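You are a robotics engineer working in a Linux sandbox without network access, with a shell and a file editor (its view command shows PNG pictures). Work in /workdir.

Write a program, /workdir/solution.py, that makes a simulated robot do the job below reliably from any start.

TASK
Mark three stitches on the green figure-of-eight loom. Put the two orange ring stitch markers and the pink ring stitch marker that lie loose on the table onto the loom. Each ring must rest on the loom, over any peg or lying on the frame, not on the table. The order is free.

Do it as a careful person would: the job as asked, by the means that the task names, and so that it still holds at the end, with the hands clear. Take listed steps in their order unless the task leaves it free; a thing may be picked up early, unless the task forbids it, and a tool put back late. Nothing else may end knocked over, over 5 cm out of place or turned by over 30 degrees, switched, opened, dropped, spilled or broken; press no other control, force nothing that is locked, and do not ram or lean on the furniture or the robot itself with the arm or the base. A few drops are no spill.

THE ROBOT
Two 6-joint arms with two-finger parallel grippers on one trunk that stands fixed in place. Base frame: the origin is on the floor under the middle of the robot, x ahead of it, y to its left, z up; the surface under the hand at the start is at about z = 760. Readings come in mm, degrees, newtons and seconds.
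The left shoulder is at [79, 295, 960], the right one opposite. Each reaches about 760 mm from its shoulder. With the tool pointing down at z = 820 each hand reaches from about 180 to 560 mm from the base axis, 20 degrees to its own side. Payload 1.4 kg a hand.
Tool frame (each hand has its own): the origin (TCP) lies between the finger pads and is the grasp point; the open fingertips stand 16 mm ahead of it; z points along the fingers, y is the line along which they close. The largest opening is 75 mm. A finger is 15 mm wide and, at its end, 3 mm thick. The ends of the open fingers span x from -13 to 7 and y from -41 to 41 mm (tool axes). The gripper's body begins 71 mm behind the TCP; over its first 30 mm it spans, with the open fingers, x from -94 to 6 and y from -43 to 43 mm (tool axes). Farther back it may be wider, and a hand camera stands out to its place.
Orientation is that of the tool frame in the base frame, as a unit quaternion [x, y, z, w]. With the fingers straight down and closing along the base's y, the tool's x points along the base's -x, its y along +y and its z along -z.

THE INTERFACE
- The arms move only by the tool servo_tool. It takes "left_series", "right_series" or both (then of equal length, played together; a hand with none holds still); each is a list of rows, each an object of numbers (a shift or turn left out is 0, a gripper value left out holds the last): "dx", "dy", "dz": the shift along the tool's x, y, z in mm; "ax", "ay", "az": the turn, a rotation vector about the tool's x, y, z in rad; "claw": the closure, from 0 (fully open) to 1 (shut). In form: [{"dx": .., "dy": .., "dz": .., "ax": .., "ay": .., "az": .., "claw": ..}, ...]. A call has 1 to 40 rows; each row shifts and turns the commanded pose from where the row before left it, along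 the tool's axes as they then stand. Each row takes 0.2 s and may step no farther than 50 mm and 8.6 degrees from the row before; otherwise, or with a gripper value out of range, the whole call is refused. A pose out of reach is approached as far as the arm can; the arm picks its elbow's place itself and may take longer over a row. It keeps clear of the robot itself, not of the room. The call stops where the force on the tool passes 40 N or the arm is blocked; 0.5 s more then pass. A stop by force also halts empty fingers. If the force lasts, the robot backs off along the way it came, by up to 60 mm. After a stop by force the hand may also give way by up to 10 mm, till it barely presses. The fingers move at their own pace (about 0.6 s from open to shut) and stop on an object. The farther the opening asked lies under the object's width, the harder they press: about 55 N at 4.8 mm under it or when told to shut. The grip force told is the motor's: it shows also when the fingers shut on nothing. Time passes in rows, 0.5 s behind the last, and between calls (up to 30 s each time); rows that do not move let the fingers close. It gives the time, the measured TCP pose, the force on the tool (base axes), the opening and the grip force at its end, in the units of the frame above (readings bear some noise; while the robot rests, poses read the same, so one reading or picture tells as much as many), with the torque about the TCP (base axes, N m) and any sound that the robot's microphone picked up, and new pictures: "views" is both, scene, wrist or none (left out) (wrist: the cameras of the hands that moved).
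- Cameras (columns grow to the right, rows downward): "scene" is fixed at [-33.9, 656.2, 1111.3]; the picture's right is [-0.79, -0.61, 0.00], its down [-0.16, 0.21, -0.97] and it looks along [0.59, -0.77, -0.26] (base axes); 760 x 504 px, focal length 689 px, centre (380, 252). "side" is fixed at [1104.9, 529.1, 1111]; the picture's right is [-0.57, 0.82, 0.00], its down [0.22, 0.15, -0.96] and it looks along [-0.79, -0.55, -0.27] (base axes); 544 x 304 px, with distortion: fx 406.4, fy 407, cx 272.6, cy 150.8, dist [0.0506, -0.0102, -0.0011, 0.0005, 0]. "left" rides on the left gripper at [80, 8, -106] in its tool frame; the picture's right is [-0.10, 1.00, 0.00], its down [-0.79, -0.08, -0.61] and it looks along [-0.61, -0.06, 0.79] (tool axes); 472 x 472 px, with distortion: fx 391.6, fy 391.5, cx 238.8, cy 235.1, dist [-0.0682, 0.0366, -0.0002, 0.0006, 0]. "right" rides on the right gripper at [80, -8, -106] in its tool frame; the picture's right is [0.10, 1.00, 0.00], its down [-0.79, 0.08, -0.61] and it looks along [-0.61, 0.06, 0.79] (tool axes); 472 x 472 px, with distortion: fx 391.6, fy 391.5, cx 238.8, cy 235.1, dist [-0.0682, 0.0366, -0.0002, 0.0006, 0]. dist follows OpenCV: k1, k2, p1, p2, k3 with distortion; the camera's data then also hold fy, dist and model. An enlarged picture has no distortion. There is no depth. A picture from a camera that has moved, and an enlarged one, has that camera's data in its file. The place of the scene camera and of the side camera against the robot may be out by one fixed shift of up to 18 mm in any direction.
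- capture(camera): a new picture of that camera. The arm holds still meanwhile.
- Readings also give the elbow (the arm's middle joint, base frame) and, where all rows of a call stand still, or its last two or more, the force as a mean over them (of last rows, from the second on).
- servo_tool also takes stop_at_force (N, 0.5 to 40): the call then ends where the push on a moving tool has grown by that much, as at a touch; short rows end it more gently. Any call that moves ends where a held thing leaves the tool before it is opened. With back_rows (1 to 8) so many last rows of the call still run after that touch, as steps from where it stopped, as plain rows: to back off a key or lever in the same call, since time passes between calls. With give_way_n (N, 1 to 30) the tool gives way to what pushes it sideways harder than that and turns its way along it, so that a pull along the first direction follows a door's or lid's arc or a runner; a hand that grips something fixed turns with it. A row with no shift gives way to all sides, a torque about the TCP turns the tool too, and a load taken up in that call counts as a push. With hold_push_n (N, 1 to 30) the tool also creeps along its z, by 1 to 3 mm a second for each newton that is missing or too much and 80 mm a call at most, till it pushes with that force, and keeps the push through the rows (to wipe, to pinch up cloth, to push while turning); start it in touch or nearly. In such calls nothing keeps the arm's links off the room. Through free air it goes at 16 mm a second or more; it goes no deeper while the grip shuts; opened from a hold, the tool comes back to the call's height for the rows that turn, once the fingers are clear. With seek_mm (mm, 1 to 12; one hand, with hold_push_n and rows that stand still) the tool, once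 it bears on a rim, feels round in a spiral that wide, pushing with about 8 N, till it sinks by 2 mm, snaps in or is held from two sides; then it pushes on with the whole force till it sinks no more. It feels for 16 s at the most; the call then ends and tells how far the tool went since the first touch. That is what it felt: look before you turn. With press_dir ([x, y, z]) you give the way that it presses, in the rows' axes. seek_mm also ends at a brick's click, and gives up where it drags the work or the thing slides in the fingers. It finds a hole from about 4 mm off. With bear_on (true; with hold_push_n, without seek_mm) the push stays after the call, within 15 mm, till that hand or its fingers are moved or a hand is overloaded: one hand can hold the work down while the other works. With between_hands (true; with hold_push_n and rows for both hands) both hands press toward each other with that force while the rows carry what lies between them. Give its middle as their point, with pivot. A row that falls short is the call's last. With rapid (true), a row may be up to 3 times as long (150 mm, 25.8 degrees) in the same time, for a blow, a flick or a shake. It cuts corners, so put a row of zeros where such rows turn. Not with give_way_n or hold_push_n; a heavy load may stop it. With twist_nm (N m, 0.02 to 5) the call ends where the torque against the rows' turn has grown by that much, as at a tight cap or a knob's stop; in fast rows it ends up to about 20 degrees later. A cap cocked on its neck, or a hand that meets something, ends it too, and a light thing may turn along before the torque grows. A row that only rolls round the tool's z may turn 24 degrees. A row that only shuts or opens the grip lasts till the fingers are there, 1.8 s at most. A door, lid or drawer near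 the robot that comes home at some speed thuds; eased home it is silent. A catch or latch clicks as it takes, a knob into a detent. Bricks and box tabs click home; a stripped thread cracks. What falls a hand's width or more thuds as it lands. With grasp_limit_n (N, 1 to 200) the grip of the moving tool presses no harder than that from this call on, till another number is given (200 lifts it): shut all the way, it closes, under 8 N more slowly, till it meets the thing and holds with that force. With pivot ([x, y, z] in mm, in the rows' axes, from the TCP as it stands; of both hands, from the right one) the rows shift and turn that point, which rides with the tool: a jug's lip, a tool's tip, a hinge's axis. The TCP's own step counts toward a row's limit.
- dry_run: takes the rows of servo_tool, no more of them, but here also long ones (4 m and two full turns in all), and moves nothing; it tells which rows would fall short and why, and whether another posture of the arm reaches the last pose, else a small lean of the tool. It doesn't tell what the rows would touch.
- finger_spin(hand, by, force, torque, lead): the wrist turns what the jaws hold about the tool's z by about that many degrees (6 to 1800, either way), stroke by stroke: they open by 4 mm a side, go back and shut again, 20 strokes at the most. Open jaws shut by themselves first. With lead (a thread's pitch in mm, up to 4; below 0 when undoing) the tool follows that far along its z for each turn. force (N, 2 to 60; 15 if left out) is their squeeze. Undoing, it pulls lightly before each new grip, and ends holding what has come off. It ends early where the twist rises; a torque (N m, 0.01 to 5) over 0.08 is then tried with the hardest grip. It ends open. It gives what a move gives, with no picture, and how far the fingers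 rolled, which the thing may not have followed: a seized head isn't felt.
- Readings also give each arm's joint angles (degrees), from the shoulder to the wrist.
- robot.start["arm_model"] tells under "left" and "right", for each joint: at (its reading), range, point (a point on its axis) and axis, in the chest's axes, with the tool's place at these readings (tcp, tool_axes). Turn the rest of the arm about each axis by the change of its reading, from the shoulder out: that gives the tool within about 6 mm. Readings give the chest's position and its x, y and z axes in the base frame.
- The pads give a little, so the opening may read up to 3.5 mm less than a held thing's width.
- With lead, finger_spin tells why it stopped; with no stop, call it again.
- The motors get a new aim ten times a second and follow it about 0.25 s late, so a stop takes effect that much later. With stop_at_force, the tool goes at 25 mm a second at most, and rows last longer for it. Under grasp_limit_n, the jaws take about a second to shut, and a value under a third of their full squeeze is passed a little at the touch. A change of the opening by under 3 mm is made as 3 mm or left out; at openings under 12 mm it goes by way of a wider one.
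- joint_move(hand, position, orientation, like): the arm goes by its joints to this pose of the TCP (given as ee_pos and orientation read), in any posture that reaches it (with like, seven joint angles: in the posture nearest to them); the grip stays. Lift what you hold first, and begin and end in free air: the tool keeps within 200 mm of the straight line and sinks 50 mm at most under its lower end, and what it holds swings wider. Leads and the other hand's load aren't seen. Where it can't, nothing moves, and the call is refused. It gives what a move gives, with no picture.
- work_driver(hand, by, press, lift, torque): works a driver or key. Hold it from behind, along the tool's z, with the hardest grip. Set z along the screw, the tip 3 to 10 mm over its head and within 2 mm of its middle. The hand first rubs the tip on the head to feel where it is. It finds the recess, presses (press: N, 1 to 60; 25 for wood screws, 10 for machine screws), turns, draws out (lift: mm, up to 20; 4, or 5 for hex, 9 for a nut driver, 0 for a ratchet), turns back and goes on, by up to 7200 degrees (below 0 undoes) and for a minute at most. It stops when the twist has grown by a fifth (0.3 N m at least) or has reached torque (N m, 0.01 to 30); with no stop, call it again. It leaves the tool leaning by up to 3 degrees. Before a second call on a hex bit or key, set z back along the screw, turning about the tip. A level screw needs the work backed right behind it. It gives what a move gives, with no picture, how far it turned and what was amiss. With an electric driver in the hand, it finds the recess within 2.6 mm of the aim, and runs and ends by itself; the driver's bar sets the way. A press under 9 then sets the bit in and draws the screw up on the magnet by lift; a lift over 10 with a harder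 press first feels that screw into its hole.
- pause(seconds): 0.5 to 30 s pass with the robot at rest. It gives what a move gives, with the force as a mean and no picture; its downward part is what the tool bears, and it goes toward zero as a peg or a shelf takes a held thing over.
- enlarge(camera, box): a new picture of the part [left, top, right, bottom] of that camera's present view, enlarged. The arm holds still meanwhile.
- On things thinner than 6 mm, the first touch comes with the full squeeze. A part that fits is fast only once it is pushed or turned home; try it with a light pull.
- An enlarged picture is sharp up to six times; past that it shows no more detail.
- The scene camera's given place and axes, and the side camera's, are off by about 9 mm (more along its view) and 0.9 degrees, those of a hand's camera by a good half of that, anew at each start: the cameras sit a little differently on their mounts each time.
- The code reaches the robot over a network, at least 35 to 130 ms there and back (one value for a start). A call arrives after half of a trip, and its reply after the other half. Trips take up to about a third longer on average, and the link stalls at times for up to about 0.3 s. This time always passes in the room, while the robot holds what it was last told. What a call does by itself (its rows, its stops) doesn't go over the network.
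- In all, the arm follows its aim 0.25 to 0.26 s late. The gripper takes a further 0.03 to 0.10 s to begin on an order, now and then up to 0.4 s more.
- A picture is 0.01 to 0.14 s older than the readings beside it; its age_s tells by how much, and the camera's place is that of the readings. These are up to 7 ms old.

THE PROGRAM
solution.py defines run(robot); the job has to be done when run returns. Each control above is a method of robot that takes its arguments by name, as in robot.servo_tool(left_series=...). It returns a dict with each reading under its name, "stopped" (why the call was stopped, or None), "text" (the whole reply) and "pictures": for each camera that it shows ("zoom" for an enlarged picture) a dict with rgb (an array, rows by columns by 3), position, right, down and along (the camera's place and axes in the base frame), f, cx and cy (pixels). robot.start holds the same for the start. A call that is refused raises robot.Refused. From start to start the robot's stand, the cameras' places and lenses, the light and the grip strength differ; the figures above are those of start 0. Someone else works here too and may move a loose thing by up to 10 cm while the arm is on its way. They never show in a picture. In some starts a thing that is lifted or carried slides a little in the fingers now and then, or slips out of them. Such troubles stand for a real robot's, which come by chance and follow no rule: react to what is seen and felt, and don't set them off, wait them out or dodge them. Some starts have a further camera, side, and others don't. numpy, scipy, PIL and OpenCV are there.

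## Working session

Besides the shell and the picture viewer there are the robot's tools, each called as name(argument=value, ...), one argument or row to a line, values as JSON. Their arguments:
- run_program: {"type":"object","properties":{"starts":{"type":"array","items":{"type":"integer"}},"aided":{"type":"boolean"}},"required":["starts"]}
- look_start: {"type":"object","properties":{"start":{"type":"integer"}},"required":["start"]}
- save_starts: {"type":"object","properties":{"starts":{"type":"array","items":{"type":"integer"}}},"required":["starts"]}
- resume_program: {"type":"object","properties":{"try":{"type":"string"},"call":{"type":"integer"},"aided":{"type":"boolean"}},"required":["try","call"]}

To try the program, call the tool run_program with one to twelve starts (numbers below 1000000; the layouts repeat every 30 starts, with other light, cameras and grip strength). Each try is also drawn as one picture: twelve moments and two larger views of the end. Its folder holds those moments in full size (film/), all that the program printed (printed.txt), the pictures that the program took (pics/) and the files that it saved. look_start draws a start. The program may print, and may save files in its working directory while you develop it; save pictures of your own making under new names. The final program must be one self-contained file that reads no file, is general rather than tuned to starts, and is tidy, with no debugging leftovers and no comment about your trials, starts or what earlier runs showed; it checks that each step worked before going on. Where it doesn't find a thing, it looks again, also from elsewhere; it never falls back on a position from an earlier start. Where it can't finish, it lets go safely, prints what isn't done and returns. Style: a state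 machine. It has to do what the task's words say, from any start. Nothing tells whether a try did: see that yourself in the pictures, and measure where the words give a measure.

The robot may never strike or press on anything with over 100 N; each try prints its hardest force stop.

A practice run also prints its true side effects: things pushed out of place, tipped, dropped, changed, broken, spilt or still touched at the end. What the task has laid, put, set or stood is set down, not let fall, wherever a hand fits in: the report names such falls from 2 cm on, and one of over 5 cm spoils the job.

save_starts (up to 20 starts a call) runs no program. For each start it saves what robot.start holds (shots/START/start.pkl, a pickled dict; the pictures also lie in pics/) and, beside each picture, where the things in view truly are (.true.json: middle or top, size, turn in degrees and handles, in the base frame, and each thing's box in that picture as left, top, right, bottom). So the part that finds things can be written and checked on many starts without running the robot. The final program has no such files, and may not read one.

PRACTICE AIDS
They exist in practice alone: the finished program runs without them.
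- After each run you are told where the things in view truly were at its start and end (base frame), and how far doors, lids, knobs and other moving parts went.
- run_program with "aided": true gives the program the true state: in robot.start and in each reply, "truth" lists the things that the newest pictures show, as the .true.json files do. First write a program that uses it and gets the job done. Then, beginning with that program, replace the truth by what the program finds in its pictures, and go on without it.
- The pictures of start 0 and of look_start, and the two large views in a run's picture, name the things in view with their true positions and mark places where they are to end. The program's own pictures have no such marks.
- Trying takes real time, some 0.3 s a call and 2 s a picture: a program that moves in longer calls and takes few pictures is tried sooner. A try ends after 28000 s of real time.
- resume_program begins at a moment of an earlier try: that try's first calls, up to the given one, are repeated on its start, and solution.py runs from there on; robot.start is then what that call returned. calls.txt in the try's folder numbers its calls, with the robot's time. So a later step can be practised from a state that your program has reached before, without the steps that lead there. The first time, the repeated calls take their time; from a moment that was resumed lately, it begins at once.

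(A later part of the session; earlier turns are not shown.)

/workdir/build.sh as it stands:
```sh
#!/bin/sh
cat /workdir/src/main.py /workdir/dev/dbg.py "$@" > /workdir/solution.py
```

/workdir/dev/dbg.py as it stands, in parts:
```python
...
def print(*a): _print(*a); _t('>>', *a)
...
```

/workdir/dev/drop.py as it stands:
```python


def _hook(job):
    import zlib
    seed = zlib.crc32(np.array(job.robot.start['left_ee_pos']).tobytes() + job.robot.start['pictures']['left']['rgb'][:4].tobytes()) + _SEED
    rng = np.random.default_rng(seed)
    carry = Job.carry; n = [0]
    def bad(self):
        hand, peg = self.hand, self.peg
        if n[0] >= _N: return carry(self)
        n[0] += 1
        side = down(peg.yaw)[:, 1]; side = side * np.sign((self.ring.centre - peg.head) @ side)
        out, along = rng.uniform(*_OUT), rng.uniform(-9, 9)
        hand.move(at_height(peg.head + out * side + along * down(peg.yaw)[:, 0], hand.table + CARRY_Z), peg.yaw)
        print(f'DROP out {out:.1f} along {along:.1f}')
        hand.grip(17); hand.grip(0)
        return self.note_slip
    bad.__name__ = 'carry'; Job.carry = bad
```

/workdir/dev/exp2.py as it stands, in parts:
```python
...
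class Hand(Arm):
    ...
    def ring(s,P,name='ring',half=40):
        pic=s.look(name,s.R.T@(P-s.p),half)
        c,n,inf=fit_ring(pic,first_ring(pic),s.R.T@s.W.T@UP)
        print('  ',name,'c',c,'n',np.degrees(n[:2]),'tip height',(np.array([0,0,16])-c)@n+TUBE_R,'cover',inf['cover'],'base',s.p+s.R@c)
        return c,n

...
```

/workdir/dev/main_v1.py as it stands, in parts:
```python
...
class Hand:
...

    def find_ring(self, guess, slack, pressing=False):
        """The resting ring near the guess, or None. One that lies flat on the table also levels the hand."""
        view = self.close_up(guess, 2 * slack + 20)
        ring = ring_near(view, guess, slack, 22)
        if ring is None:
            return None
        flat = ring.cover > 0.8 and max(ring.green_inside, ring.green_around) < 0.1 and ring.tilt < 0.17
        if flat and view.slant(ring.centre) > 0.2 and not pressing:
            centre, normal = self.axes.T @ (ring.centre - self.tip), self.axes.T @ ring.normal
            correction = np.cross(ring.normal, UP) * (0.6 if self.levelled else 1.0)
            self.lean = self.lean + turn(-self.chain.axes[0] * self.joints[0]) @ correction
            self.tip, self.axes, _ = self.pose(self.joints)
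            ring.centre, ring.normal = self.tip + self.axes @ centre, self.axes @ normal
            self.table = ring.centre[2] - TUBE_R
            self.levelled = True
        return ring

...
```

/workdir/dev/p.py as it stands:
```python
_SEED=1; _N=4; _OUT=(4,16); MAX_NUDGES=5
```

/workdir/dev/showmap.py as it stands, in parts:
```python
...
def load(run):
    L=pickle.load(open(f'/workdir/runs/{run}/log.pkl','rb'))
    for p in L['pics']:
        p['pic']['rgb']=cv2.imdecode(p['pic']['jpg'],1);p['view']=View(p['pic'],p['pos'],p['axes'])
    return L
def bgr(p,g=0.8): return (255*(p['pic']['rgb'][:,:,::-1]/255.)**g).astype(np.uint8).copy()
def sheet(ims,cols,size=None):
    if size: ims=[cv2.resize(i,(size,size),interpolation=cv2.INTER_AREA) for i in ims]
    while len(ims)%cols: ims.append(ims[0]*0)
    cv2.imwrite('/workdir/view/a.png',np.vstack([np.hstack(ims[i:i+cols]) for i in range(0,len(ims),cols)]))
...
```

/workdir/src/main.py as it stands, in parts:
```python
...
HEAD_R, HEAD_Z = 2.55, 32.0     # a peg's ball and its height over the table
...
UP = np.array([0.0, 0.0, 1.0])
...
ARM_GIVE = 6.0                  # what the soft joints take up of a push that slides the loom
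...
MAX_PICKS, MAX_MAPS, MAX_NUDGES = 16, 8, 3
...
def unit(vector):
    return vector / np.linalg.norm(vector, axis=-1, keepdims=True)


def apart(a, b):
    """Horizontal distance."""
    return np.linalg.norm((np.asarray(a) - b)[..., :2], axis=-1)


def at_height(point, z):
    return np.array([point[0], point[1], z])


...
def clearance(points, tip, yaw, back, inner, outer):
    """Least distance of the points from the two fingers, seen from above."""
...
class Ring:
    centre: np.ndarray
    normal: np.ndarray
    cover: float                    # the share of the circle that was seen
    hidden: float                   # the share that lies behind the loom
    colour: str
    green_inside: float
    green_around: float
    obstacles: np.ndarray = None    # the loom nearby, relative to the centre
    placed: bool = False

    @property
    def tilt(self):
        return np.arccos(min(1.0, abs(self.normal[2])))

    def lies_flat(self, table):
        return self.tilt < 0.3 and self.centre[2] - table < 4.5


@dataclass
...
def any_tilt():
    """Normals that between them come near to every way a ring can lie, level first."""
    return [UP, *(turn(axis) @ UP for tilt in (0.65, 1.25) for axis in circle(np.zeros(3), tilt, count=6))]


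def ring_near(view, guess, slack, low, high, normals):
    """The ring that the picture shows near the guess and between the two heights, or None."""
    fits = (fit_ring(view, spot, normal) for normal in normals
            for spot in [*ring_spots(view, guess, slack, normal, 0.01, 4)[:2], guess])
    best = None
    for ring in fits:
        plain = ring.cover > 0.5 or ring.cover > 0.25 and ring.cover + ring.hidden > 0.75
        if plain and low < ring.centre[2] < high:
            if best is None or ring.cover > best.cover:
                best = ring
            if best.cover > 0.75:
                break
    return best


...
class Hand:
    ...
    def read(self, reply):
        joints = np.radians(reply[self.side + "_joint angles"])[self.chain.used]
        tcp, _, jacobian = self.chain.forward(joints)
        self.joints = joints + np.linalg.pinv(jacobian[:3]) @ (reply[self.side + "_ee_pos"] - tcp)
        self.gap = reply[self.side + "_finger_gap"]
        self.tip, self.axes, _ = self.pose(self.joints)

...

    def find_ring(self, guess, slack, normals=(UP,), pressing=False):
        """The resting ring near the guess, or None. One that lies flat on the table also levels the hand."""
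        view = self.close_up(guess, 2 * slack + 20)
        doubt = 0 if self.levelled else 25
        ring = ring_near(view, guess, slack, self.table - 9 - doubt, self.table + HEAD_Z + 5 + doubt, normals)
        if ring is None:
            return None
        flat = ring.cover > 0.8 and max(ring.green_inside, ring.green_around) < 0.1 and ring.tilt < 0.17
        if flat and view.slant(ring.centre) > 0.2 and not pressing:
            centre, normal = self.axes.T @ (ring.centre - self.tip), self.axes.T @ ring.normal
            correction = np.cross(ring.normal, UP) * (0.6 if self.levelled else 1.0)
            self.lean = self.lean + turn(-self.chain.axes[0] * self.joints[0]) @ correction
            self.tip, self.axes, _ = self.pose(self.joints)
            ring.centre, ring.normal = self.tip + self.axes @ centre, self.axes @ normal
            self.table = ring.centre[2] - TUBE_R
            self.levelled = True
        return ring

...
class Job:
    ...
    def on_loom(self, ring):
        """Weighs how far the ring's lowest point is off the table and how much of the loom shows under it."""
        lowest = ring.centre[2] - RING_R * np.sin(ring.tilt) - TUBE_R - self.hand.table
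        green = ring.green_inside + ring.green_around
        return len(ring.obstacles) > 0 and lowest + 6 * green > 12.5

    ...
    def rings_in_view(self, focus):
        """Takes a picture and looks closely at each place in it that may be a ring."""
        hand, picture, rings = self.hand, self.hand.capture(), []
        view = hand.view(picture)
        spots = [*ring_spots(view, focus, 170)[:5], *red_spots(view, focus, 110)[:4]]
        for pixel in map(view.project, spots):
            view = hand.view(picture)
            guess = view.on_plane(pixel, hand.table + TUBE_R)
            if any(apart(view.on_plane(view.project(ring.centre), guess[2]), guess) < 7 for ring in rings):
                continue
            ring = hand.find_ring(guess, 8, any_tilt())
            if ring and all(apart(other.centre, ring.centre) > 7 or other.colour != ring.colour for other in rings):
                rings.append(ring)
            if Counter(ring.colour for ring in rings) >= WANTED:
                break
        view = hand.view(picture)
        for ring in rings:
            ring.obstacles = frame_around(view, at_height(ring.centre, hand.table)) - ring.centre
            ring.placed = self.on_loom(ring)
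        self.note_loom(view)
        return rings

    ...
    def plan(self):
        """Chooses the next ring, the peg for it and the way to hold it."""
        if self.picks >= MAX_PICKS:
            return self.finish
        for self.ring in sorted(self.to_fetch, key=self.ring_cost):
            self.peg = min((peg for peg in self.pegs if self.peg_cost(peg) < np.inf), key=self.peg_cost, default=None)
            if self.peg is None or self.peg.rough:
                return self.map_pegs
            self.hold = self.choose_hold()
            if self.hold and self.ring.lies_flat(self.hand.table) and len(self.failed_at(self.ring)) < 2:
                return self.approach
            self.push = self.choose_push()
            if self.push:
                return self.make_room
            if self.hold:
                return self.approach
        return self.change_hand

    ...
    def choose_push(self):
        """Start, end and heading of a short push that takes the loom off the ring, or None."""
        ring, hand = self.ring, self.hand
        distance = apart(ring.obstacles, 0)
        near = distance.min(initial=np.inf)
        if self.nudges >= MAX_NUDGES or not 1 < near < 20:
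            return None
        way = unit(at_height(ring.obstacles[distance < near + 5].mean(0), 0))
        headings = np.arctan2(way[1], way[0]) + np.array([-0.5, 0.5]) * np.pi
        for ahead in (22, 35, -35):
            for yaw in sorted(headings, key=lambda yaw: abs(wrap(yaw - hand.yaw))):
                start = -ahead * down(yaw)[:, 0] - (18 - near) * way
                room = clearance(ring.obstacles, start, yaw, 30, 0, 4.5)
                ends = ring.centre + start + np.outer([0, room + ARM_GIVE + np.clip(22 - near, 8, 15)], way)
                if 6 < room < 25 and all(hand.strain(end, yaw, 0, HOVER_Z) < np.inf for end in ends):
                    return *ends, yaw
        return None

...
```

```bash
cd /workdir && grep -n -E "^(make_room|approach|grasp|map_pegs)|>>|#[0-9]+ ring|no ring|plan:" runs/021_start27/trace.txt | cut -c1-175 | sed -n 18,150p
```

```text
54:   #26 ring [423.32  40.2  766.61] rel [-29.38  15.85 104.62] n [-0.56 -0.46] cover 1.00+0.00 orange green 0.00 0.00 
55:   #27 ring [456.16  71.57 766.45] rel [-72.33  29.38 104.86] n [-0.05  0.42] cover 0.94+0.00 orange green 0.00 0.00 
56:   #28 ring [440.17  -6.27 770.19] rel [-23.15 -33.59 100.94] n [-38.69  27.82] cover 0.98+0.00 pink green 0.00 0.33 
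58:>> 0 on the loom, 3 to fetch
60:   plan: [440.17  -6.27 770.19] (array([409.42, -37.17, 798.72]), 27, 0, np.False_) None [([417.0, -65.0], 180, np.True_), ([417.0, -65.0], 187, np.True_), ([402.0, -74.0],
61:make_room call 49 table 765.7 lean [-1.89  4.4   0.  ]
62:>> easing the loom away from a ring
75:   #30 ring [423.05  40.57 766.88] rel [-10.64   8.51 105.8 ] n [-0.39 -0.49] cover 1.00+0.00 orange green 0.00 0.00 
76:   #31 ring [439.81  -6.6  771.65] rel [-20.8  -39.96 101.24] n [ 8.85 40.71] cover 1.00+0.00 pink green 0.00 0.08 
77:   #32 ring [455.53  71.74 766.71] rel [-46.53  35.71 105.87] n [-0.53 -0.22] cover 1.00+0.00 orange green 0.00 0.00 
79:>> 0 on the loom, 3 to fetch
81:   plan: [439.81  -6.6  771.65] None None []
82:map_pegs call 62 table 765.9 lean [-1.8   4.05  0.  ]
86:   plan: [439.81  -6.6  771.65] (array([410.19, -43.17, 797.88]), 28, 0, np.False_) None [([419.0, -70.0], 198, np.True_), ([419.0, -70.0], 184, np.True_), ([434.0, -62.0],
87:make_room call 70 table 765.9 lean [-1.8   4.05  0.  ]
88:>> easing the loom away from a ring
101:   #41 ring [423.92  40.89 766.8 ] rel [-36.14 -13.68 104.37] n [-0.01  0.29] cover 1.00+0.00 orange green 0.00 0.00 
102:   #42 ring [456.22  72.03 766.94] rel [  8.69 -19.18 104.2 ] n [0.05 0.17] cover 1.00+0.00 orange green 0.00 0.00 
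103:   #43 ring [439.99  -6.72 770.49] rel [-52.08  33.43 100.72] n [ 12.39 -40.08] cover 1.00+0.00 pink green 0.00 0.00 
105:>> 0 on the loom, 3 to fetch
107:   plan: [439.99  -6.72 770.49] None None []
108:map_pegs call 83 table 766.0 lean [-1.98  3.87  0.  ]
112:   plan: [439.99  -6.72 770.49] (array([411.15, -51.4 , 798.04]), -147, 0, np.False_) (-287, 19, 3) [([436.0, -70.0], 125, np.False_), ([451.0, -62.0], 132, np.False_), ([
113:make_room call 91 table 766.0 lean [-1.98  3.87  0.  ]
114:>> easing the loom away from a ring
127:   #52 ring [423.59  39.92 766.35] rel [-35.73 -13.6  103.93] n [-0.17 -0.13] cover 1.00+0.00 orange green 0.00 0.00 
128:   #53 ring [456.06  71.57 766.67] rel [  9.36 -17.3  103.46] n [-0.18 -0.21] cover 1.00+0.00 orange green 0.00 0.00 
129:   #54 ring [439.83  -7.25 770.13] rel [-53.54  32.99 100.05] n [31.49 32.11] cover 1.00+0.00 pink green 0.00 0.00 
131:>> 0 on the loom, 3 to fetch
133:   plan: [439.83  -7.25 770.13] None (-287, 19, 3) []
134:map_pegs call 104 table 765.8 lean [-1.93  3.82  0.  ]
138:   plan: [439.83  -7.25 770.13] (array([412.65, -55.71, 797.81]), -147, 0, np.False_) (-287, 19, 0) [([453.0, -66.0], 148, np.False_), ([437.0, -73.0], 167, np.True_), ([4
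139:approach call 112 table 765.8 lean [-1.93  3.82  0.  ]
142:   #62 ring [440.81  -6.29 770.4 ] rel [-2.48 -0.86 44.13] n [-33.33  26.05] cover 1.00+0.00 pink green 0.00 0.00 
144:   #63 no ring near [440.81  -6.29 770.4 ] []
145:>> the ring is not to be seen where it was
152:   #65 ring [423.93  40.58 766.37] rel [-27.16  14.42 104.84] n [-0.46  0.44] cover 1.00+0.00 orange green 0.00 0.00 
153:   #66 ring [456.24  72.66 765.95] rel [-67.24  -6.6  105.31] n [-0.43  0.37] cover 1.00+0.00 orange green 0.00 0.00 
154:   #67 ring [442.9   -2.41 759.  ] rel [  8.45 -16.9  111.69] n [-32.38  25.87] cover 0.87+0.00 pink green 0.00 0.00 
156:>> 0 on the loom, 3 to fetch
158:   plan: [423.95  40.94 766.33] (array([397.67, -65.34, 797.81]), 33, 0, np.True_) (-287, 19, 0) [([413.0, -56.0], 98, np.False_), ([384.0, -76.0], 139, np.True_), ([384.0
159:map_pegs call 125 table 765.1 lean [-1.73  3.9   0.  ]
163:   plan: [423.95  40.94 766.33] (array([398.83, -65.01, 797.09]), 33, 0, np.False_) (33, 24, 0) [([413.0, -56.0], 111, np.False_), ([372.0, -87.0], 73, np.False_), ([399.0
164:approach call 132 table 765.1 lean [-1.73  3.9   0.  ]
167:   #74 ring [423.88  40.67 766.82] rel [ 0.19  0.21 47.67] n [0.1  0.74] cover 1.00+0.00 orange green 0.00 0.00 
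169:   #75 ring [423.57  40.59 766.1 ] rel [ 0.99  1.41 20.8 ] n [-0.38 -0.55] cover 1.00+0.00 orange green 0.00 0.00 
171:   #76 ring [423.36  40.25 765.83] rel [0.36 0.13 7.78] n [-0.05 -0.03] cover 1.00+0.00 orange green 0.00 0.00 
173:   #77 ring [423.51  40.34 765.86] rel [0.22 0.05 1.88] n [0.14 0.05] cover 1.00+0.00 orange green 0.00 0.00 
174:grasp call 141 table 765.1 lean [-1.64  4.16  0.  ]
176:   #78 ring [423.43  39.5  765.19] rel [0.16 0.48 0.03] n [ 0.35 -0.34] cover 1.00+0.00 orange green 0.00 0.00 
180:   #79 ring [422.81  41.92 808.3 ] rel [-0.43 -0.1  -0.88] n [ 0.62 -1.33] cover 0.83+0.00 orange green 0.00 0.00 
204:>> orange ring set down over a peg
209:   #89 ring [400.3  -60.88 779.05] rel [ 34.71 -36.64  88.98] n [0.53 1.95] cover 0.86+0.14 orange green 0.96 0.77 
210:   #90 ring [456.32  71.31 767.15] rel [-84.2   43.73 101.43] n [0.2  0.18] cover 1.00+0.00 orange green 0.00 0.00 
211:   #91 ring [440.03  -7.6  772.06] rel [-27.91 -13.44  96.22] n [ 39.89 -34.66] cover 1.00+0.00 pink green 0.00 0.00 
213:>> 1 on the loom, 2 to fetch
215:   plan: [440.03  -7.6  772.06] (array([372.07, -87.35, 797.09]), 42, 0, np.False_) (42, 19, 0) [([413.0, -56.0], 140, np.False_), ([372.0, -87.0], 56, np.False_), ([385.0
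216:approach call 171 table 766.1 lean [-1.81  4.14  0.  ]
219:   #92 no ring near [440.03  -7.6  772.06] []
220:>> the ring is not to be seen where it was
226:   #94 ring [455.    69.35 767.23] rel [-89.32  35.87 105.43] n [-0.09  0.04] cover 1.00+0.00 orange green 0.00 0.00 
227:   #95 ring [398.62 -62.4  779.51] rel [ 40.77 -24.32  92.96] n [-0.65  1.46] cover 0.83+0.17 orange green 0.91 0.76 
228:   #96 ring [438.72  -8.84 772.04] rel [-24.87 -11.39 100.53] n [-15.93  38.96] cover 1.00+0.00 pink green 0.00 0.00 
230:>> 1 on the loom, 2 to fetch
232:   plan: [454.95  69.42 767.26] (array([372.07, -87.35, 797.09]), 42, 0, np.False_) (42, 24, 0) [([413.0, -56.0], 176, np.False_), ([372.0, -87.0], 89, np.False_), ([385.0
233:approach call 180 table 766.4 lean [-1.8   4.18  0.  ]
236:   #97 ring [455.63  73.76 765.85] rel [-3.56  2.55 49.32] n [-0.24  0.36] cover 1.00+0.00 orange green 0.00 0.00 
238:   #98 ring [455.98  74.19 765.32] rel [ 0.    0.42 19.21] n [-0.43 -0.42] cover 1.00+0.00 orange green 0.00 0.00 
240:   #99 ring [456.41  73.8  765.18] rel [-0.3  -1.3   5.41] n [ 0.34 -0.23] cover 1.00+0.00 orange green 0.00 0.00 
242:   #100 ring [455.67  72.68 764.89] rel [ 0.15 -0.1   2.61] n [ 0.44 -0.3 ] cover 1.00+0.00 orange green 0.00 0.00 
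243:grasp call 189 table 764.2 lean [-1.95  3.64  0.  ]
245:   #101 ring [455.44  71.84 764.39] rel [ 0.08 -0.01  0.15] n [ 0.45 -0.56] cover 1.00+0.00 orange green 0.00 0.00 
249:   #102 ring [455.39  72.54 807.37] rel [ 0.02 -0.1  -0.13] n [ 0.49 -0.75] cover 0.83+0.00 orange green 0.00 0.00 
269:>> orange ring set down over a peg
275:   #110 ring [375.55 -86.05 780.57] rel [16.37 -5.17 90.74] n [-0.63 -4.81] cover 0.82+0.16 orange green 0.93 0.73 
276:   #111 ring [399.74 -64.31 781.54] rel [-16.15  -5.14  89.75] n [-1.   0.5] cover 0.78+0.16 orange green 1.00 0.68 
277:   #112 ring [440.98  -9.55 771.32] rel [-83.42   8.15  99.86] n [-15.41  39.41] cover 1.00+0.00 pink green 0.00 0.00 
279:>> 2 on the loom, 1 to fetch
281:   plan: [440.98  -9.55 771.32] (array([384.87, -75.66, 797.09]), 37, 0, np.False_) (77, 24, 3) [([453.0, -66.0], 200, np.False_), ([413.0, -56.0], 137, np.False_), ([385.
282:approach call 216 table 764.2 lean [-1.95  3.64  0.  ]
285:   #113 ring [440.81  -6.39 770.21] rel [ 0.81  0.91 44.03] n [-35.4   23.17] cover 1.00+0.00 pink green 0.00 0.00 
287:   #114 no ring near [440.81  -6.39 770.21] []
288:>> the ring is not to be seen where it was
295:   #116 ring [398.14 -65.61 779.78] rel [-13.36   0.31  90.69] n [-0.24  0.04] cover 0.88+0.12 orange green 1.00 0.70 
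296:   #117 ring [373.5  -87.35 779.47] rel [17.32 12.07 91.15] n [ 0.83 -4.82] cover 0.84+0.16 orange green 0.96 0.71 
297:   #118 ring [439.12 -10.74 769.9 ] rel [-81.02 -10.57 100.28] n [-28.39  31.45] cover 0.86+0.00 pink green 0.00 0.00 
299:>> 2 on the loom, 1 to fetch
301:   plan: [439.12 -10.74 769.9 ] (array([384.87, -75.66, 797.09]), 37, 0, np.False_) (47, 19, 0) [([453.0, -66.0], 192, np.False_), ([413.0, -56.0], 129, np.False_), ([385.
302:approach call 228 table 764.2 lean [-1.95  3.64  0.  ]
305:   #119 ring [440.27  -7.59 770.69] rel [-2.68  2.17 44.06] n [-19.36  37.69] cover 1.00+0.00 pink green 0.00 0.00 
307:   #120 ring [447.1   -2.14 757.89] rel [-9.12 -1.62 24.49] n [-16.03  39.05] cover 0.70+0.00 pink green 0.00 0.00 
309:   #121 ring [440.39  -6.66 770.91] rel [ 7.27  2.08 12.42] n [-19.16  37.64] cover 1.00+0.00 pink green 0.00 0.00 
311:   #122 no ring near [440.39  -6.66 770.91] []
312:>> the ring is not to be seen where it was
319:   #124 ring [373.72 -87.58 780.46] rel [16.15  1.71 92.52] n [ 0.36 -4.79] cover 0.82+0.16 orange green 0.97 0.76 
320:   #125 ring [398.29 -65.76 780.66] rel [-16.53  -1.78  92.13] n [-0.4  -0.12] cover 0.79+0.11 orange green 1.00 0.67 
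321:   #126 ring [439.56 -10.96 770.75] rel [-84.9    4.62 101.58] n [-19.24  37.5 ] cover 1.00+0.00 pink green 0.00 0.00 
323:>> 2 on the loom, 1 to fetch
325:   plan: [439.56 -10.96 770.75] (array([384.87, -75.66, 797.09]), 37, 0, np.False_) (27, 19, 0) [([453.0, -66.0], 197, np.False_), ([413.0, -56.0], 134, np.False_), ([385.
326:approach call 244 table 764.2 lean [-1.95  3.64  0.  ]
329:   #127 ring [444.04  -6.5  763.69] rel [-5.56  4.06 52.9 ] n [-35.8   38.66] cover 0.84+0.00 pink green 0.00 0.00 
331:   #128 ring [440.49  -7.53 771.04] rel [ 2.7   0.94 13.7 ] n [ 38.46 -38.16] cover 1.00+0.00 pink green 0.00 0.00 
333:   #129 ring [439.64  -9.17 770.87] rel [ 1.16 -0.85  2.75] n [-5.05 42.  ] cover 1.00+0.00 pink green 0.00 0.00 
335:   #130 ring [439.14  -9.6  770.86] rel [ 0.72 -1.36 -3.95] n [-5.07 42.13] cover 1.00+0.00 pink green 0.00 0.00 
336:grasp call 253 table 764.2 lean [-1.95  3.64  0.  ]
338:   #131 ring [439.31  -9.7  770.11] rel [ 0.53 -1.12 -4.2 ] n [-5.15 42.08] cover 1.00+0.00 pink green 0.00 0.00 
340:>> missed the ring: the fingers are 1.2 mm apart
348:   #133 ring [373.86 -87.74 780.16] rel [ 14.55 -13.96  89.83] n [-1.65 -4.83] cover 0.82+0.17 orange green 1.00 0.71 
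349:   #134 ring [431.8    0.78 768.16] rel [-77.8   37.76 101.41] n [-0.18  0.15] cover 1.00+0.00 pink green 0.00 0.00 
350:   #135 ring [398.06 -65.22 781.06] rel [-17.11  -5.88  88.77] n [-0.68  0.2 ] cover 0.86+0.12 orange green 1.00 0.77 
352:>> 2 on the loom, 1 to fetch
354:   plan: [431.68   1.54 768.46] (array([413.93, -55.17, 797.09]), 30, 4, np.False_) (30, 24, 0) [([413.0, -56.0], 141, np.False_), ([385.0, -76.0], 99, np.False_), ([414.0
355:approach call 264 table 767.6 lean [-1.73  3.95  0.  ]
358:   #136 ring [432.87   5.89 766.95] rel [-3.2   4.63 52.33] n [-0.29  0.41] cover 1.00+0.00 pink green 0.00 0.00 
360:   #137 ring [432.9    6.12 766.41] rel [-0.63 -0.37 19.3 ] n [ 0.06 -0.24] cover 1.00+0.00 pink green 0.00 0.00 
362:   #138 ring [432.92   5.7  766.47] rel [-0.48 -0.26  7.  ] n [-0.01 -0.18] cover 1.00+0.00 pink green 0.00 0.00 
364:   #139 ring [432.79   5.74 766.4 ] rel [-0.79 -0.93  0.72] n [0.35 0.23] cover 1.00+0.00 pink green 0.00 0.00 
365:grasp call 273 table 765.6 lean [-1.73  4.19  0.  ]
367:   #140 ring [432.51   5.09 766.1 ] rel [ 0.22  1.09 -0.21] n [ 0.07 -0.39] cover 1.00+0.00 pink green 0.00 0.00 
371:   #141 ring [433.14   6.61 810.33] rel [-0.69 -0.09 -2.22] n [0.88 2.52] cover 0.73+0.00 pink green 0.00 0.00 
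391:>> pink ring set down over a peg
396:   #149 ring [373.25 -87.4  779.96] rel [ 1.75 -4.74 91.11] n [-1.42 -5.27] cover 0.84+0.16 orange green 1.00 0.72 
397:   #150 ring [413.68 -56.28 779.42] rel [-48.78   2.31  91.55] n [-50.47  -7.51] cover 0.73+0.26 pink green 0.93 0.73 
398:   #151 ring [397.66 -65.61 780.83] rel [-30.24   2.12  90.17] n [0.04 0.82] cover 0.76+0.20 orange green 1.00 0.72 
400:>> 3 on the loom, 0 to fetch
402:>> done: all three ring markers rest on the loom
```

```bash
cd /workdir && python dev/showmap.py 021_start27 4 330 28 31 43 54 63 114 130 131
```

```text
(no output)
```

View /workdir/view/a.png

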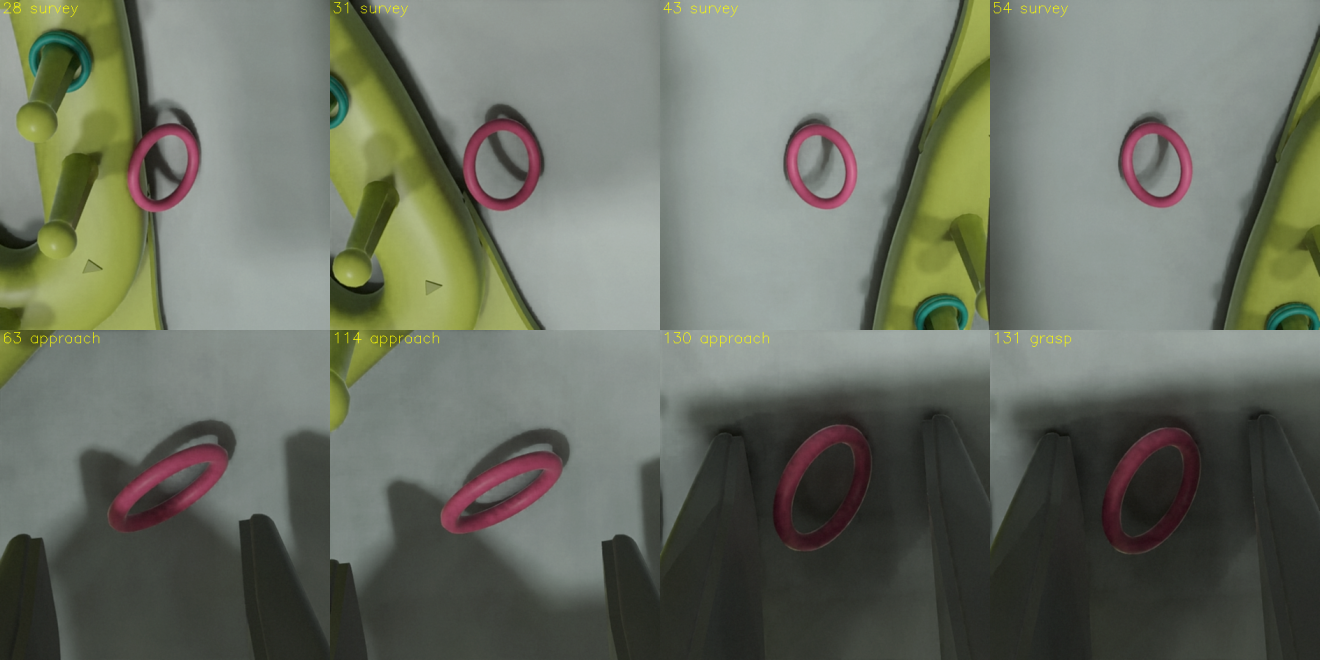

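```bash
cd /workdir && python - <<'E'
s=open('src/main.py').read()
def rep(a,b):
    global s
    assert s.count(a)==1,(a,s.count(a))
    s=s.replace(a,b)
rep('''    def lies_flat(self, table):
        return self.tilt < 0.3 and self.centre[2] - table < 4.5
''','''    @property
    def room(self):
        """How far the loom is from the centre."""
        return apart(self.obstacles, 0).min(initial=np.inf)

    def leans_on_loom(self, table):
        return self.room < 12 and (self.tilt > 0.3 or self.centre[2] - table > 4.5)
''')
rep("            if best.cover > 0.75:\n","            if best.cover > (0.75 if best.tilt < 0.2 else 0.9):\n")
rep("    def find_ring(self, guess, slack, normals=(UP,), pressing=False):","    def find_ring(self, guess, slack, pressing=False):")
rep("self.table + HEAD_Z + 5 + doubt, normals)","self.table + HEAD_Z + 5 + doubt, any_tilt())")
rep("hand.find_ring(guess, 8, any_tilt())","hand.find_ring(guess, 8)")
rep("if self.hold and self.ring.lies_flat(self.hand.table) and len","if self.hold and not self.ring.leans_on_loom(self.hand.table) and len")
rep('''        distance = apart(ring.obstacles, 0)
        near = distance.min(initial=np.inf)
        if self.nudges >= MAX_NUDGES or not 1 < near < 20:
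            return None
        way = unit(at_height(ring.obstacles[distance < near + 5].mean(0), 0))
''','''        if self.nudges >= MAX_NUDGES or not 1 < ring.room < 20:
            return None
        way = unit(at_height(ring.obstacles[apart(ring.obstacles, 0) < ring.room + 5].mean(0), 0))
''')
rep("(18 - near) * way","(18 - ring.room) * way")
rep('''                room = clearance(ring.obstacles, start, yaw, 30, 0, 4.5)
                ends = ring.centre + start + np.outer([0, room + ARM_GIVE + np.clip(22 - near, 8, 15)], way)
                if 6 < room < 25 and''','''                run_up = clearance(ring.obstacles, start, yaw, 30, 0, 4.5)
                ends = ring.centre + start + np.outer([0, run_up + ARM_GIVE + np.clip(22 - ring.room, 8, 15)], way)
                if 6 < run_up < 25 and''')
rep("return len(ring.obstacles) > 0 and lowest","return ring.room < np.inf and lowest")
open('src/main.py','w').write(s)
E
cat dev/t2.py; grep -n "near\b" src/main.py
```

```text
import sys,re;sys.path.insert(0,'/workdir/dev')
from showmap import *
np.set_printoptions(precision=2,suppress=True)
import time
for run in sys.argv[1:]:
    L=load(run)
    for line in open(f'/workdir/runs/{run}/trace.txt'):
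        m=re.match(r'\s+#(\d+) (no ring near|ring) \[([^\]]+)\](.*cover (\S+))?',line)
        if not m: continue
        i=int(m[1]);c=np.array(m[3].split(),float);p=L['pics'][i]
        if p['state'] not in('approach','grasp','survey'): continue
        old=float(m[5].split('+')[0]) if m[5] else 0
        g=c+[1,-1,0] if old<.75 else c+[1,-1,3]
        r=ring_near(p['view'],g,7,22)
        if old<0.75 or r is None or np.linalg.norm(r.centre-c)>0.4:
            print(run,i,p['state'],old,r and (r.centre-c,round(r.cover,2),round(r.hidden,2),round(np.degrees(r.tilt),1)))
266:    """Fits a ring of the known size to the wire's edges; what they leave open stays near the rough pose given."""
310:    """Normals that between them come near to every way a ring can lie, level first."""
314:def ring_near(view, guess, slack, low, high, normals):
315:    """The ring that the picture shows near the guess and between the two heights, or None."""
554:        """Takes the fingertips there, evenly in height; tells whether they have come near."""
667:        """The resting ring near the guess, or None. One that lies flat on the table also levels the hand."""
670:        ring = ring_near(view, guess, slack, self.table - 9 - doubt, self.table + HEAD_Z + 5 + doubt, any_tilt())
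695:        ring = ring_near(view, self.tip + UP, 8, self.tip[2] - 7, self.tip[2] + 9, normals)
```

```bash
cd /workdir && grep -n -E "leans_on_loom|run_up|any_tilt|lies_flat|\.room" src/main.py && cat > dev/t2.py <<'E'
import sys,re,time;sys.path.insert(0,'/workdir/dev')
from showmap import *
np.set_printoptions(precision=1,suppress=True)
for run in sys.argv[1:]:
    L=load(run);n=0;slow=0
    for f in L['fits']:
        p=L['pics'][f['i']]
        if p['state'] not in('approach','grasp','survey'): continue
        t=time.process_time()
        r=ring_near(p['view'],f['guess'],f['slack'],p['table']-9,p['table']+37,any_tilt());n+=1
        slow=max(slow,time.process_time()-t);o=f['got']
        if (r is None)!=(o is None) or r and np.linalg.norm(r.centre-o['centre'])>1:
            print(run,f['i'],p['state'],'old',o and (o['centre'],round(o['cover'],2)),'new',r and (r.centre,round(r.cover,2),round(r.hidden,2),round(np.degrees(r.tilt))))
    print(run,n,'fits, slowest',round(slow,1))
E
python dev/t2.py 021_start27 020_start24 020_start27 019_start13 2>&1 | cut -c1-200
```

```text
194:    def leans_on_loom(self, table):
195:        return self.room < 12 and (self.tilt > 0.3 or self.centre[2] - table > 4.5)
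309:def any_tilt():
670:        ring = ring_near(view, guess, slack, self.table - 9 - doubt, self.table + HEAD_Z + 5 + doubt, any_tilt())
755:        return ring.room < np.inf and lowest + 6 * green > 12.5
876:            if self.hold and not self.ring.leans_on_loom(self.hand.table) and len(self.failed_at(self.ring)) < 2:
928:        if self.nudges >= MAX_NUDGES or not 1 < ring.room < 20:
930:        way = unit(at_height(ring.obstacles[apart(ring.obstacles, 0) < ring.room + 5].mean(0), 0))
934:                start = -ahead * down(yaw)[:, 0] - (18 - ring.room) * way
935:                run_up = clearance(ring.obstacles, start, yaw, 30, 0, 4.5)
936:                ends = ring.centre + start + np.outer([0, run_up + ARM_GIVE + np.clip(22 - ring.room, 8, 15)], way)
937:                if 6 < run_up < 25 and all(hand.strain(end, yaw, 0, HOVER_Z) < np.inf for end in ends):
021_start27 63 approach old None new (array([440. ,  -6.8, 770.6]), np.float64(0.82), np.float64(0.0), 48)
021_start27 67 survey old (array([442.9,  -2.4, 759. ]), np.float64(0.87)) new (array([440.6,  -5.5, 769.7]), np.float64(1.0), np.float64(0.0), 73)
021_start27 92 approach old None new (array([440.1,  -6.9, 771.4]), np.float64(1.0), np.float64(0.0), 75)
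021_start27 114 approach old None new (array([439.9,  -7.4, 771.4]), np.float64(0.81), np.float64(0.0), 48)
021_start27 118 survey old (array([439.1, -10.7, 769.9]), np.float64(0.86)) new (array([440.6,  -8.8, 766.5]), np.float64(0.91), np.float64(0.0), 78)
021_start27 120 approach old (array([447.1,  -2.1, 757.9]), np.float64(0.7)) new (array([440.5,  -7.3, 770.5]), np.float64(1.0), np.float64(0.0), 86)
021_start27 122 approach old None new (array([439.6,  -9.3, 771.6]), np.float64(1.0), np.float64(0.0), 48)
021_start27 127 approach old (array([444. ,  -6.5, 763.7]), np.float64(0.84)) new (array([440.5,  -8. , 771. ]), np.float64(1.0), np.float64(0.0), 68)
021_start27 74 fits, slowest 0.9
020_start24 57 fits, slowest 1.0
020_start27 49 fits, slowest 0.7
019_start13 90 survey old (array([ 345. , -110.3,  733.4]), np.float64(0.56)) new None
019_start13 73 fits, slowest 0.6
```

```bash
cd /workdir && echo "_SEED=3; _N=2; _OUT=(-7,9)" > dev/p.py && ./build.sh dev/drop.py dev/p.py && echo built
```

```text
built
```

run_program(
  starts=[0,1,2,4],
  aided=true,
)

```text
start 0: the program ran to its end; ended at 199 s after 188 calls; force stops 0; side effects: ring stitch marker was let fall 3 cm into its place; ring stitch marker was let fall 2 cm into its place; picture: runs/022_start0/film.png
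truly, at the start (base frame, mm): ring stitch marker middle [421.0, 117.0, 761.0], turned -135.0 degrees; serpentine knitting loom middle [491.0, 7.0, 777.0], turned -155.0 degrees; ring stitch marker middle [357.0, 53.0, 761.0], turned -135.0 degrees; ring stitch marker middle [389.0, 85.0, 761.0], turned -135.0 degrees; oval stitch marker middle [369.0, -274.0, 761.0], turned -138.0 degrees; coil stitch marker middle [369.0, -275.0, 761.0], turned -135.0 degrees
truly, at the end (base frame, mm): ring stitch marker middle [376.0, 11.0, 772.0], turned -127.0 degrees; serpentine knitting loom middle [491.0, 7.0, 777.0], turned -155.0 degrees; ring stitch marker middle [385.0, 1.0, 763.0], turned -126.0 degrees; ring stitch marker middle [363.0, -17.0, 765.0], turned -151.0 degrees; knitted swatch middle [305.0, -464.0, 765.0], its own corners [[298.0, -324.0, 765.0], [168.0, -457.0, 765.0], [309.0, -596.0, 765.0], [439.0, -462.0, 765.0]], 100% lying open; ring stitch marker middle [325.0, -304.0, 761.0], turned -135.0 degrees; coil stitch marker middle [369.0, -275.0, 761.0], turned -135.0 degrees; oval stitch marker middle [369.0, -274.0, 761.0], turned -138.0 degrees; spot key middle [521.0, -490.0, 773.0], slid to -0.0 (shut 0.0, open 1.0); yarn scale middle [152.0, -626.0, 769.0], turned -135.0 degrees; lamp key middle [541.0, -481.0, 773.0], slid to -0.0 (shut 0.0, open 1.0); lamp remote middle [545.0, -478.0, 766.0], turned -154.0 degrees; yarn cake middle [315.0, -753.0, 788.0], turned 100.0 degrees; coil stitch marker middle [392.0, 20.0, 772.0], turned -155.0 degrees
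truly, parts that move: spot key slides from 0 (shut) to 1 (open) mm: -0 at the start, -0 to -0 on the way, -0 at the end; lamp key slides from 0 (shut) to 1 (open) mm: -0 at the start, -0 to -0 on the way, -0 at the end
0 on the loom, 3 to fetch
DROP out -6.7 along -3.2
the ring has left the fingers
0 on the loom, 3 to fetch
DROP out -6.0 along 7.3
the ring has left the fingers
0 on the loom, 3 to fetch
orange ring set down over a peg
1 on the loom, 2 to fetch
changing to the right hand
1 on the loom, 2 to fetch
changing to the left hand
1 on the loom, 2 to fetch
changing to the right hand
1 on the loom, 2 to fetch
changing to the left hand
1 on the loom, 2 to fetch
not done: 1 orange and 1 pink ring marker(s) not on the loom
calls 188 pics 115 t 198.6

start 1: the program ran to its end; ended at 234 s after 216 calls; force stops 0; side effects: ring stitch marker was let fall 4 cm into its place; ring stitch marker was let fall 3 cm into its place; picture: runs/022_start1/film.png
truly, at the start (base frame, mm): ring stitch marker middle [421.0, 46.0, 761.0], turned -135.0 degrees; serpentine knitting loom middle [491.0, -64.0, 777.0], turned -155.0 degrees; ring stitch marker middle [357.0, -18.0, 761.0], turned -135.0 degrees; ring stitch marker middle [389.0, 14.0, 761.0], turned -135.0 degrees; coil stitch marker middle [392.0, -51.0, 772.0], turned -155.0 degrees
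truly, at the end (base frame, mm): ring stitch marker middle [377.0, -59.0, 772.0], turned -134.0 degrees; serpentine knitting loom middle [491.0, -64.0, 777.0], turned -155.0 degrees; ring stitch marker middle [398.0, -60.0, 765.0], turned -32.0 degrees; ring stitch marker middle [367.0, -81.0, 765.0], turned 121.0 degrees; ring stitch marker middle [325.0, -375.0, 761.0], turned -135.0 degrees; coil stitch marker middle [369.0, -345.0, 761.0], turned -135.0 degrees; oval stitch marker middle [369.0, -345.0, 761.0], turned -138.0 degrees; knitted swatch middle [305.0, -535.0, 765.0], its own corners [[298.0, -394.0, 765.0], [168.0, -528.0, 765.0], [309.0, -666.0, 765.0], [439.0, -533.0, 765.0]], 100% lying open; spot key middle [521.0, -561.0, 773.0], slid to -0.0 (shut 0.0, open 1.0); lamp key middle [541.0, -552.0, 773.0], slid to -0.0 (shut 0.0, open 1.0); lamp remote middle [545.0, -549.0, 766.0], turned -154.0 degrees; yarn scale middle [152.0, -696.0, 769.0], turned -135.0 degrees; coil stitch marker middle [392.0, -50.0, 772.0], turned -153.0 degrees
truly, parts that move: spot key slides from 0 (shut) to 1 (open) mm: -0 at the start, -0 to -0 on the way, -0 at the end; lamp key slides from 0 (shut) to 1 (open) mm: -0 at the start, -0 to -0 on the way, -0 at the end
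0 on the loom, 3 to fetch
DROP out -3.7 along -6.3
the ring has left the fingers
0 on the loom, 3 to fetch
the ring has left the fingers
0 on the loom, 3 to fetch
DROP out -5.4 along -0.8
the ring has left the fingers
0 on the loom, 3 to fetch
orange ring set down over a peg
1 on the loom, 2 to fetch
changing to the right hand
1 on the loom, 2 to fetch
changing to the left hand
1 on the loom, 2 to fetch
changing to the right hand
1 on the loom, 2 to fetch
changing to the left hand
1 on the loom, 2 to fetch
not done: 1 orange and 1 pink ring marker(s) not on the loom
calls 216 pics 130 t 234.3

start 2: the program ran to its end; ended at 192 s after 168 calls; force stops 0; side effects: ring stitch marker was let fall 3 cm into its place; picture: runs/022_start2/film.png
truly, at the start (base frame, mm): ring stitch marker middle [456.0, 81.0, 761.0], turned -135.0 degrees; serpentine knitting loom middle [527.0, -28.0, 777.0], turned -155.0 degrees; ring stitch marker middle [392.0, 18.0, 761.0], turned -135.0 degrees; ring stitch marker middle [424.0, 50.0, 761.0], turned -135.0 degrees; coil stitch marker middle [427.0, -15.0, 772.0], turned -155.0 degrees; oval stitch marker middle [404.0, -309.0, 761.0], turned -138.0 degrees; coil stitch marker middle [404.0, -310.0, 761.0], turned -135.0 degrees; ring stitch marker middle [361.0, -339.0, 761.0], turned -135.0 degrees; knitted swatch middle [340.0, -499.0, 765.0], its own corners [[334.0, -359.0, 765.0], [204.0, -493.0, 765.0], [344.0, -631.0, 765.0], [475.0, -497.0, 765.0]], 100% lying open
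truly, at the end (base frame, mm): ring stitch marker middle [361.0, -73.0, 772.0], turned -135.0 degrees; serpentine knitting loom middle [531.0, -32.0, 777.0], turned -154.0 degrees; ring stitch marker middle [416.0, -31.0, 772.0], turned -125.0 degrees; ring stitch marker middle [386.0, -51.0, 772.0], turned -144.0 degrees; ring stitch marker middle [361.0, -339.0, 761.0], turned -135.0 degrees; knitted swatch middle [340.0, -499.0, 765.0], its own corners [[334.0, -359.0, 765.0], [204.0, -493.0, 765.0], [344.0, -631.0, 765.0], [475.0, -497.0, 765.0]], 100% lying open; coil stitch marker middle [404.0, -310.0, 761.0], turned -135.0 degrees; oval stitch marker middle [404.0, -309.0, 761.0], turned -138.0 degrees; yarn scale middle [188.0, -661.0, 769.0], turned -135.0 degrees; spot key middle [556.0, -526.0, 773.0], slid to -0.0 (shut 0.0, open 1.0); lamp key middle [576.0, -516.0, 773.0], slid to -0.0 (shut 0.0, open 1.0); lamp remote middle [580.0, -513.0, 766.0], turned -154.0 degrees; coil stitch marker middle [431.0, -22.0, 772.0], turned -154.0 degrees
truly, parts that move: spot key slides from 0 (shut) to 1 (open) mm: -0 at the start, -0 to -0 on the way, -0 at the end; lamp key slides from 0 (shut) to 1 (open) mm: -0 at the start, -0 to -0 on the way, -0 at the end
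0 on the loom, 3 to fetch
DROP out 1.4 along -2.5
the ring has left the fingers
1 on the loom, 2 to fetch
DROP out 8.9 along 8.2
the ring has left the fingers
1 on the loom, 2 to fetch
easing the loom away from a ring
1 on the loom, 2 to fetch
orange ring set down over a peg
2 on the loom, 1 to fetch
orange ring set down over a peg
3 on the loom, 0 to fetch
done: all three ring markers rest on the loom
calls 168 pics 84 t 192.1

start 4: the program ran to its end; ended at 124 s after 115 calls; force stops 0; side effects: ring stitch marker was let fall 3 cm into its place; ring stitch marker was let fall 2 cm into its place; picture: runs/022_start4/film.png
truly, at the start (base frame, mm): ring stitch marker middle [421.0, 46.0, 761.0], turned -135.0 degrees; serpentine knitting loom middle [491.0, -64.0, 777.0], turned -155.0 degrees; ring stitch marker middle [357.0, -18.0, 761.0], turned -135.0 degrees; ring stitch marker middle [389.0, 14.0, 761.0], turned -135.0 degrees; coil stitch marker middle [392.0, -51.0, 772.0], turned -155.0 degrees
truly, at the end (base frame, mm): ring stitch marker middle [348.0, -79.0, 772.0], turned -123.0 degrees; serpentine knitting loom middle [491.0, -64.0, 777.0], turned -155.0 degrees; ring stitch marker middle [376.0, -61.0, 772.0], turned -128.0 degrees; ring stitch marker middle [356.0, -73.0, 777.0], turned -3.0 degrees; ring stitch marker middle [325.0, -375.0, 761.0], turned -135.0 degrees; coil stitch marker middle [369.0, -345.0, 761.0], turned -135.0 degrees; oval stitch marker middle [368.0, -345.0, 761.0], turned -138.0 degrees; knitted swatch middle [305.0, -535.0, 765.0], its own corners [[298.0, -395.0, 765.0], [168.0, -528.0, 765.0], [309.0, -666.0, 765.0], [439.0, -533.0, 765.0]], 100% lying open; spot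 key middle [521.0, -561.0, 773.0], slid to -0.0 (shut 0.0, open 1.0); lamp key middle [541.0, -552.0, 773.0], slid to -0.0 (shut 0.0, open 1.0); lamp remote middle [545.0, -549.0, 766.0], turned -155.0 degrees; yarn scale middle [152.0, -697.0, 769.0], turned -135.0 degrees; coil stitch marker middle [392.0, -51.0, 772.0], turned -155.0 degrees
truly, parts that move: spot key slides from 0 (shut) to 1 (open) mm: -0 at the start, -0 to -0 on the way, -0 at the end; lamp key slides from 0 (shut) to 1 (open) mm: -0 at the start, -0 to -0 on the way, -0 at the end
0 on the loom, 3 to fetch
DROP out -2.3 along 1.0
the ring has left the fingers
1 on the loom, 2 to fetch
DROP out 0.7 along -6.3
the ring has left the fingers
2 on the loom, 1 to fetch
orange ring set down over a peg
3 on the loom, 0 to fetch
done: all three ring markers rest on the loom
calls 115 pics 56 t 123.5
```

```bash
cd /workdir && for r in 022_start0 022_start1; do grep -E "#[0-9]+ ring" runs/$r/trace.txt | grep -E "76[2-6], (None|[0-9.]+)\]" | sed -n 1,8p | cut -c1-170; echo; done
```

```text
   #26 ring [387.25   3.14 761.25] rel [  5.24 -55.75 104.17] n [  4.22 -20.64] cover 0.91+0.00 pink green 0.00 0.28 [385, 1, 763, 161]
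   #34 ring [387.22   4.19 761.41] rel [-14.65 -29.36 104.28] n [  4.14 -18.94] cover 0.91+0.00 pink green 0.00 0.29 [385, 1, 763, 161]
   #35 ring [364.26 -14.32 765.82] rel [ 14.69 -32.35  99.86] n [ 19.79 -26.77] cover 0.99+0.00 orange green 0.06 0.34 [363, -17, 765, 132]
   #51 ring [384.38   2.85 762.6 ] rel [-41.79  -0.76 103.75] n [  1.39 -18.08] cover 0.82+0.00 pink green 0.00 0.21 [385, 1, 763, 161]
   #52 ring [362.12 -15.34 765.07] rel [-13.48  -5.76 101.24] n [ 24.03 -36.78] cover 1.00+0.00 orange green 0.00 0.31 [363, -17, 765, 132]
   #61 ring [387.66   6.46 764.44] rel [-43.34   9.61 101.39] n [-10.2  -18.25] cover 0.82+0.00 pink green 0.00 0.31 [385, 1, 763, 161]
   #62 ring [364.14 -10.6  766.71] rel [-26.03 -13.74  99.15] n [34.5  26.02] cover 0.86+0.13 orange green 0.28 0.52 [363, -17, 765, 132]
   #74 ring [384.25   3.51 762.42] rel [-44.02  -2.22  99.79] n [45.64 21.44] cover 0.81+0.00 pink green 0.00 0.21 [385, 1, 763, 161]

   #25 ring [397.14 -66.12 766.39] rel [ -5.53 -53.75 100.83] n [  1.81 -43.84] cover 0.96+0.00 pink green 0.00 0.07 [398, -60, 765, 130]
   #35 ring [395.13 -67.5  767.55] rel [  5.74 -48.14 101.25] n [  5.51 -43.66] cover 0.99+0.00 pink green 0.00 0.07 [398, -60, 765, 130]
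   #44 ring [364.18 -87.05 768.21] rel [ 17.91 -30.7   98.76] n [-17.53 -32.96] cover 0.98+0.00 orange green 0.00 0.07 [367, -81, 765, 41]
   #45 ring [396.16 -66.51 767.87] rel [-20.07 -29.15  98.94] n [18.8  51.27] cover 1.00+0.00 pink green 0.00 0.13 [398, -60, 765, 130]
   #61 ring [363.63 -88.64 767.74] rel [-10.61  -8.25  99.07] n [-19.52 -31.75] cover 1.00+0.00 orange green 0.00 0.07 [367, -81, 765, 41]
   #62 ring [395.19 -68.43 768.94] rel [-47.87  -4.23  97.88] n [  2.61 -43.7 ] cover 1.00+0.00 pink green 0.00 0.24 [398, -60, 765, 130]
   #71 ring [366.91 -92.83 762.46] rel [-25.48 -20.44  99.78] n [-36.87  -6.19] cover 0.97+0.00 orange green 0.00 0.03 [367, -81, 765, 41]
   #72 ring [395.95 -71.93 765.78] rel [-46.82   8.25  96.29] n [-29.73 -31.48] cover 0.81+0.18 pink green 0.07 0.14 [398, -60, 765, 130]
```

```bash
cd /workdir && python - <<'E'
import sys;sys.path.insert(0,'dev')
from showmap import *
ims=[]
for run,ks in(('022_start0',(26,35,51,74)),('022_start1',(25,44,71,72))):
    L=load(run)
    for k in ks:
        im=bgr(L['pics'][k]);cv2.putText(im,f"{run[-6:]} {k}",(3,18),0,0.7,(0,255,255));ims.append(im)
sheet(ims,4,330)
E
ls start0 start0/* | head -30; python - <<'E'
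import json,glob
for f in glob.glob('/workdir/shots/0/**/*left*.true.json',recursive=True)[:1]:
    for t in json.load(open(f)): print(t if not isinstance(t,dict) else {k:v for k,v in t.items()})
E
```

```text
start0:
pics

start0/pics:
000_left.json
000_left.png
000_right.json
000_right.png
000_scene.json
000_scene.png
000_side.json
000_side.png
time_s
things
```

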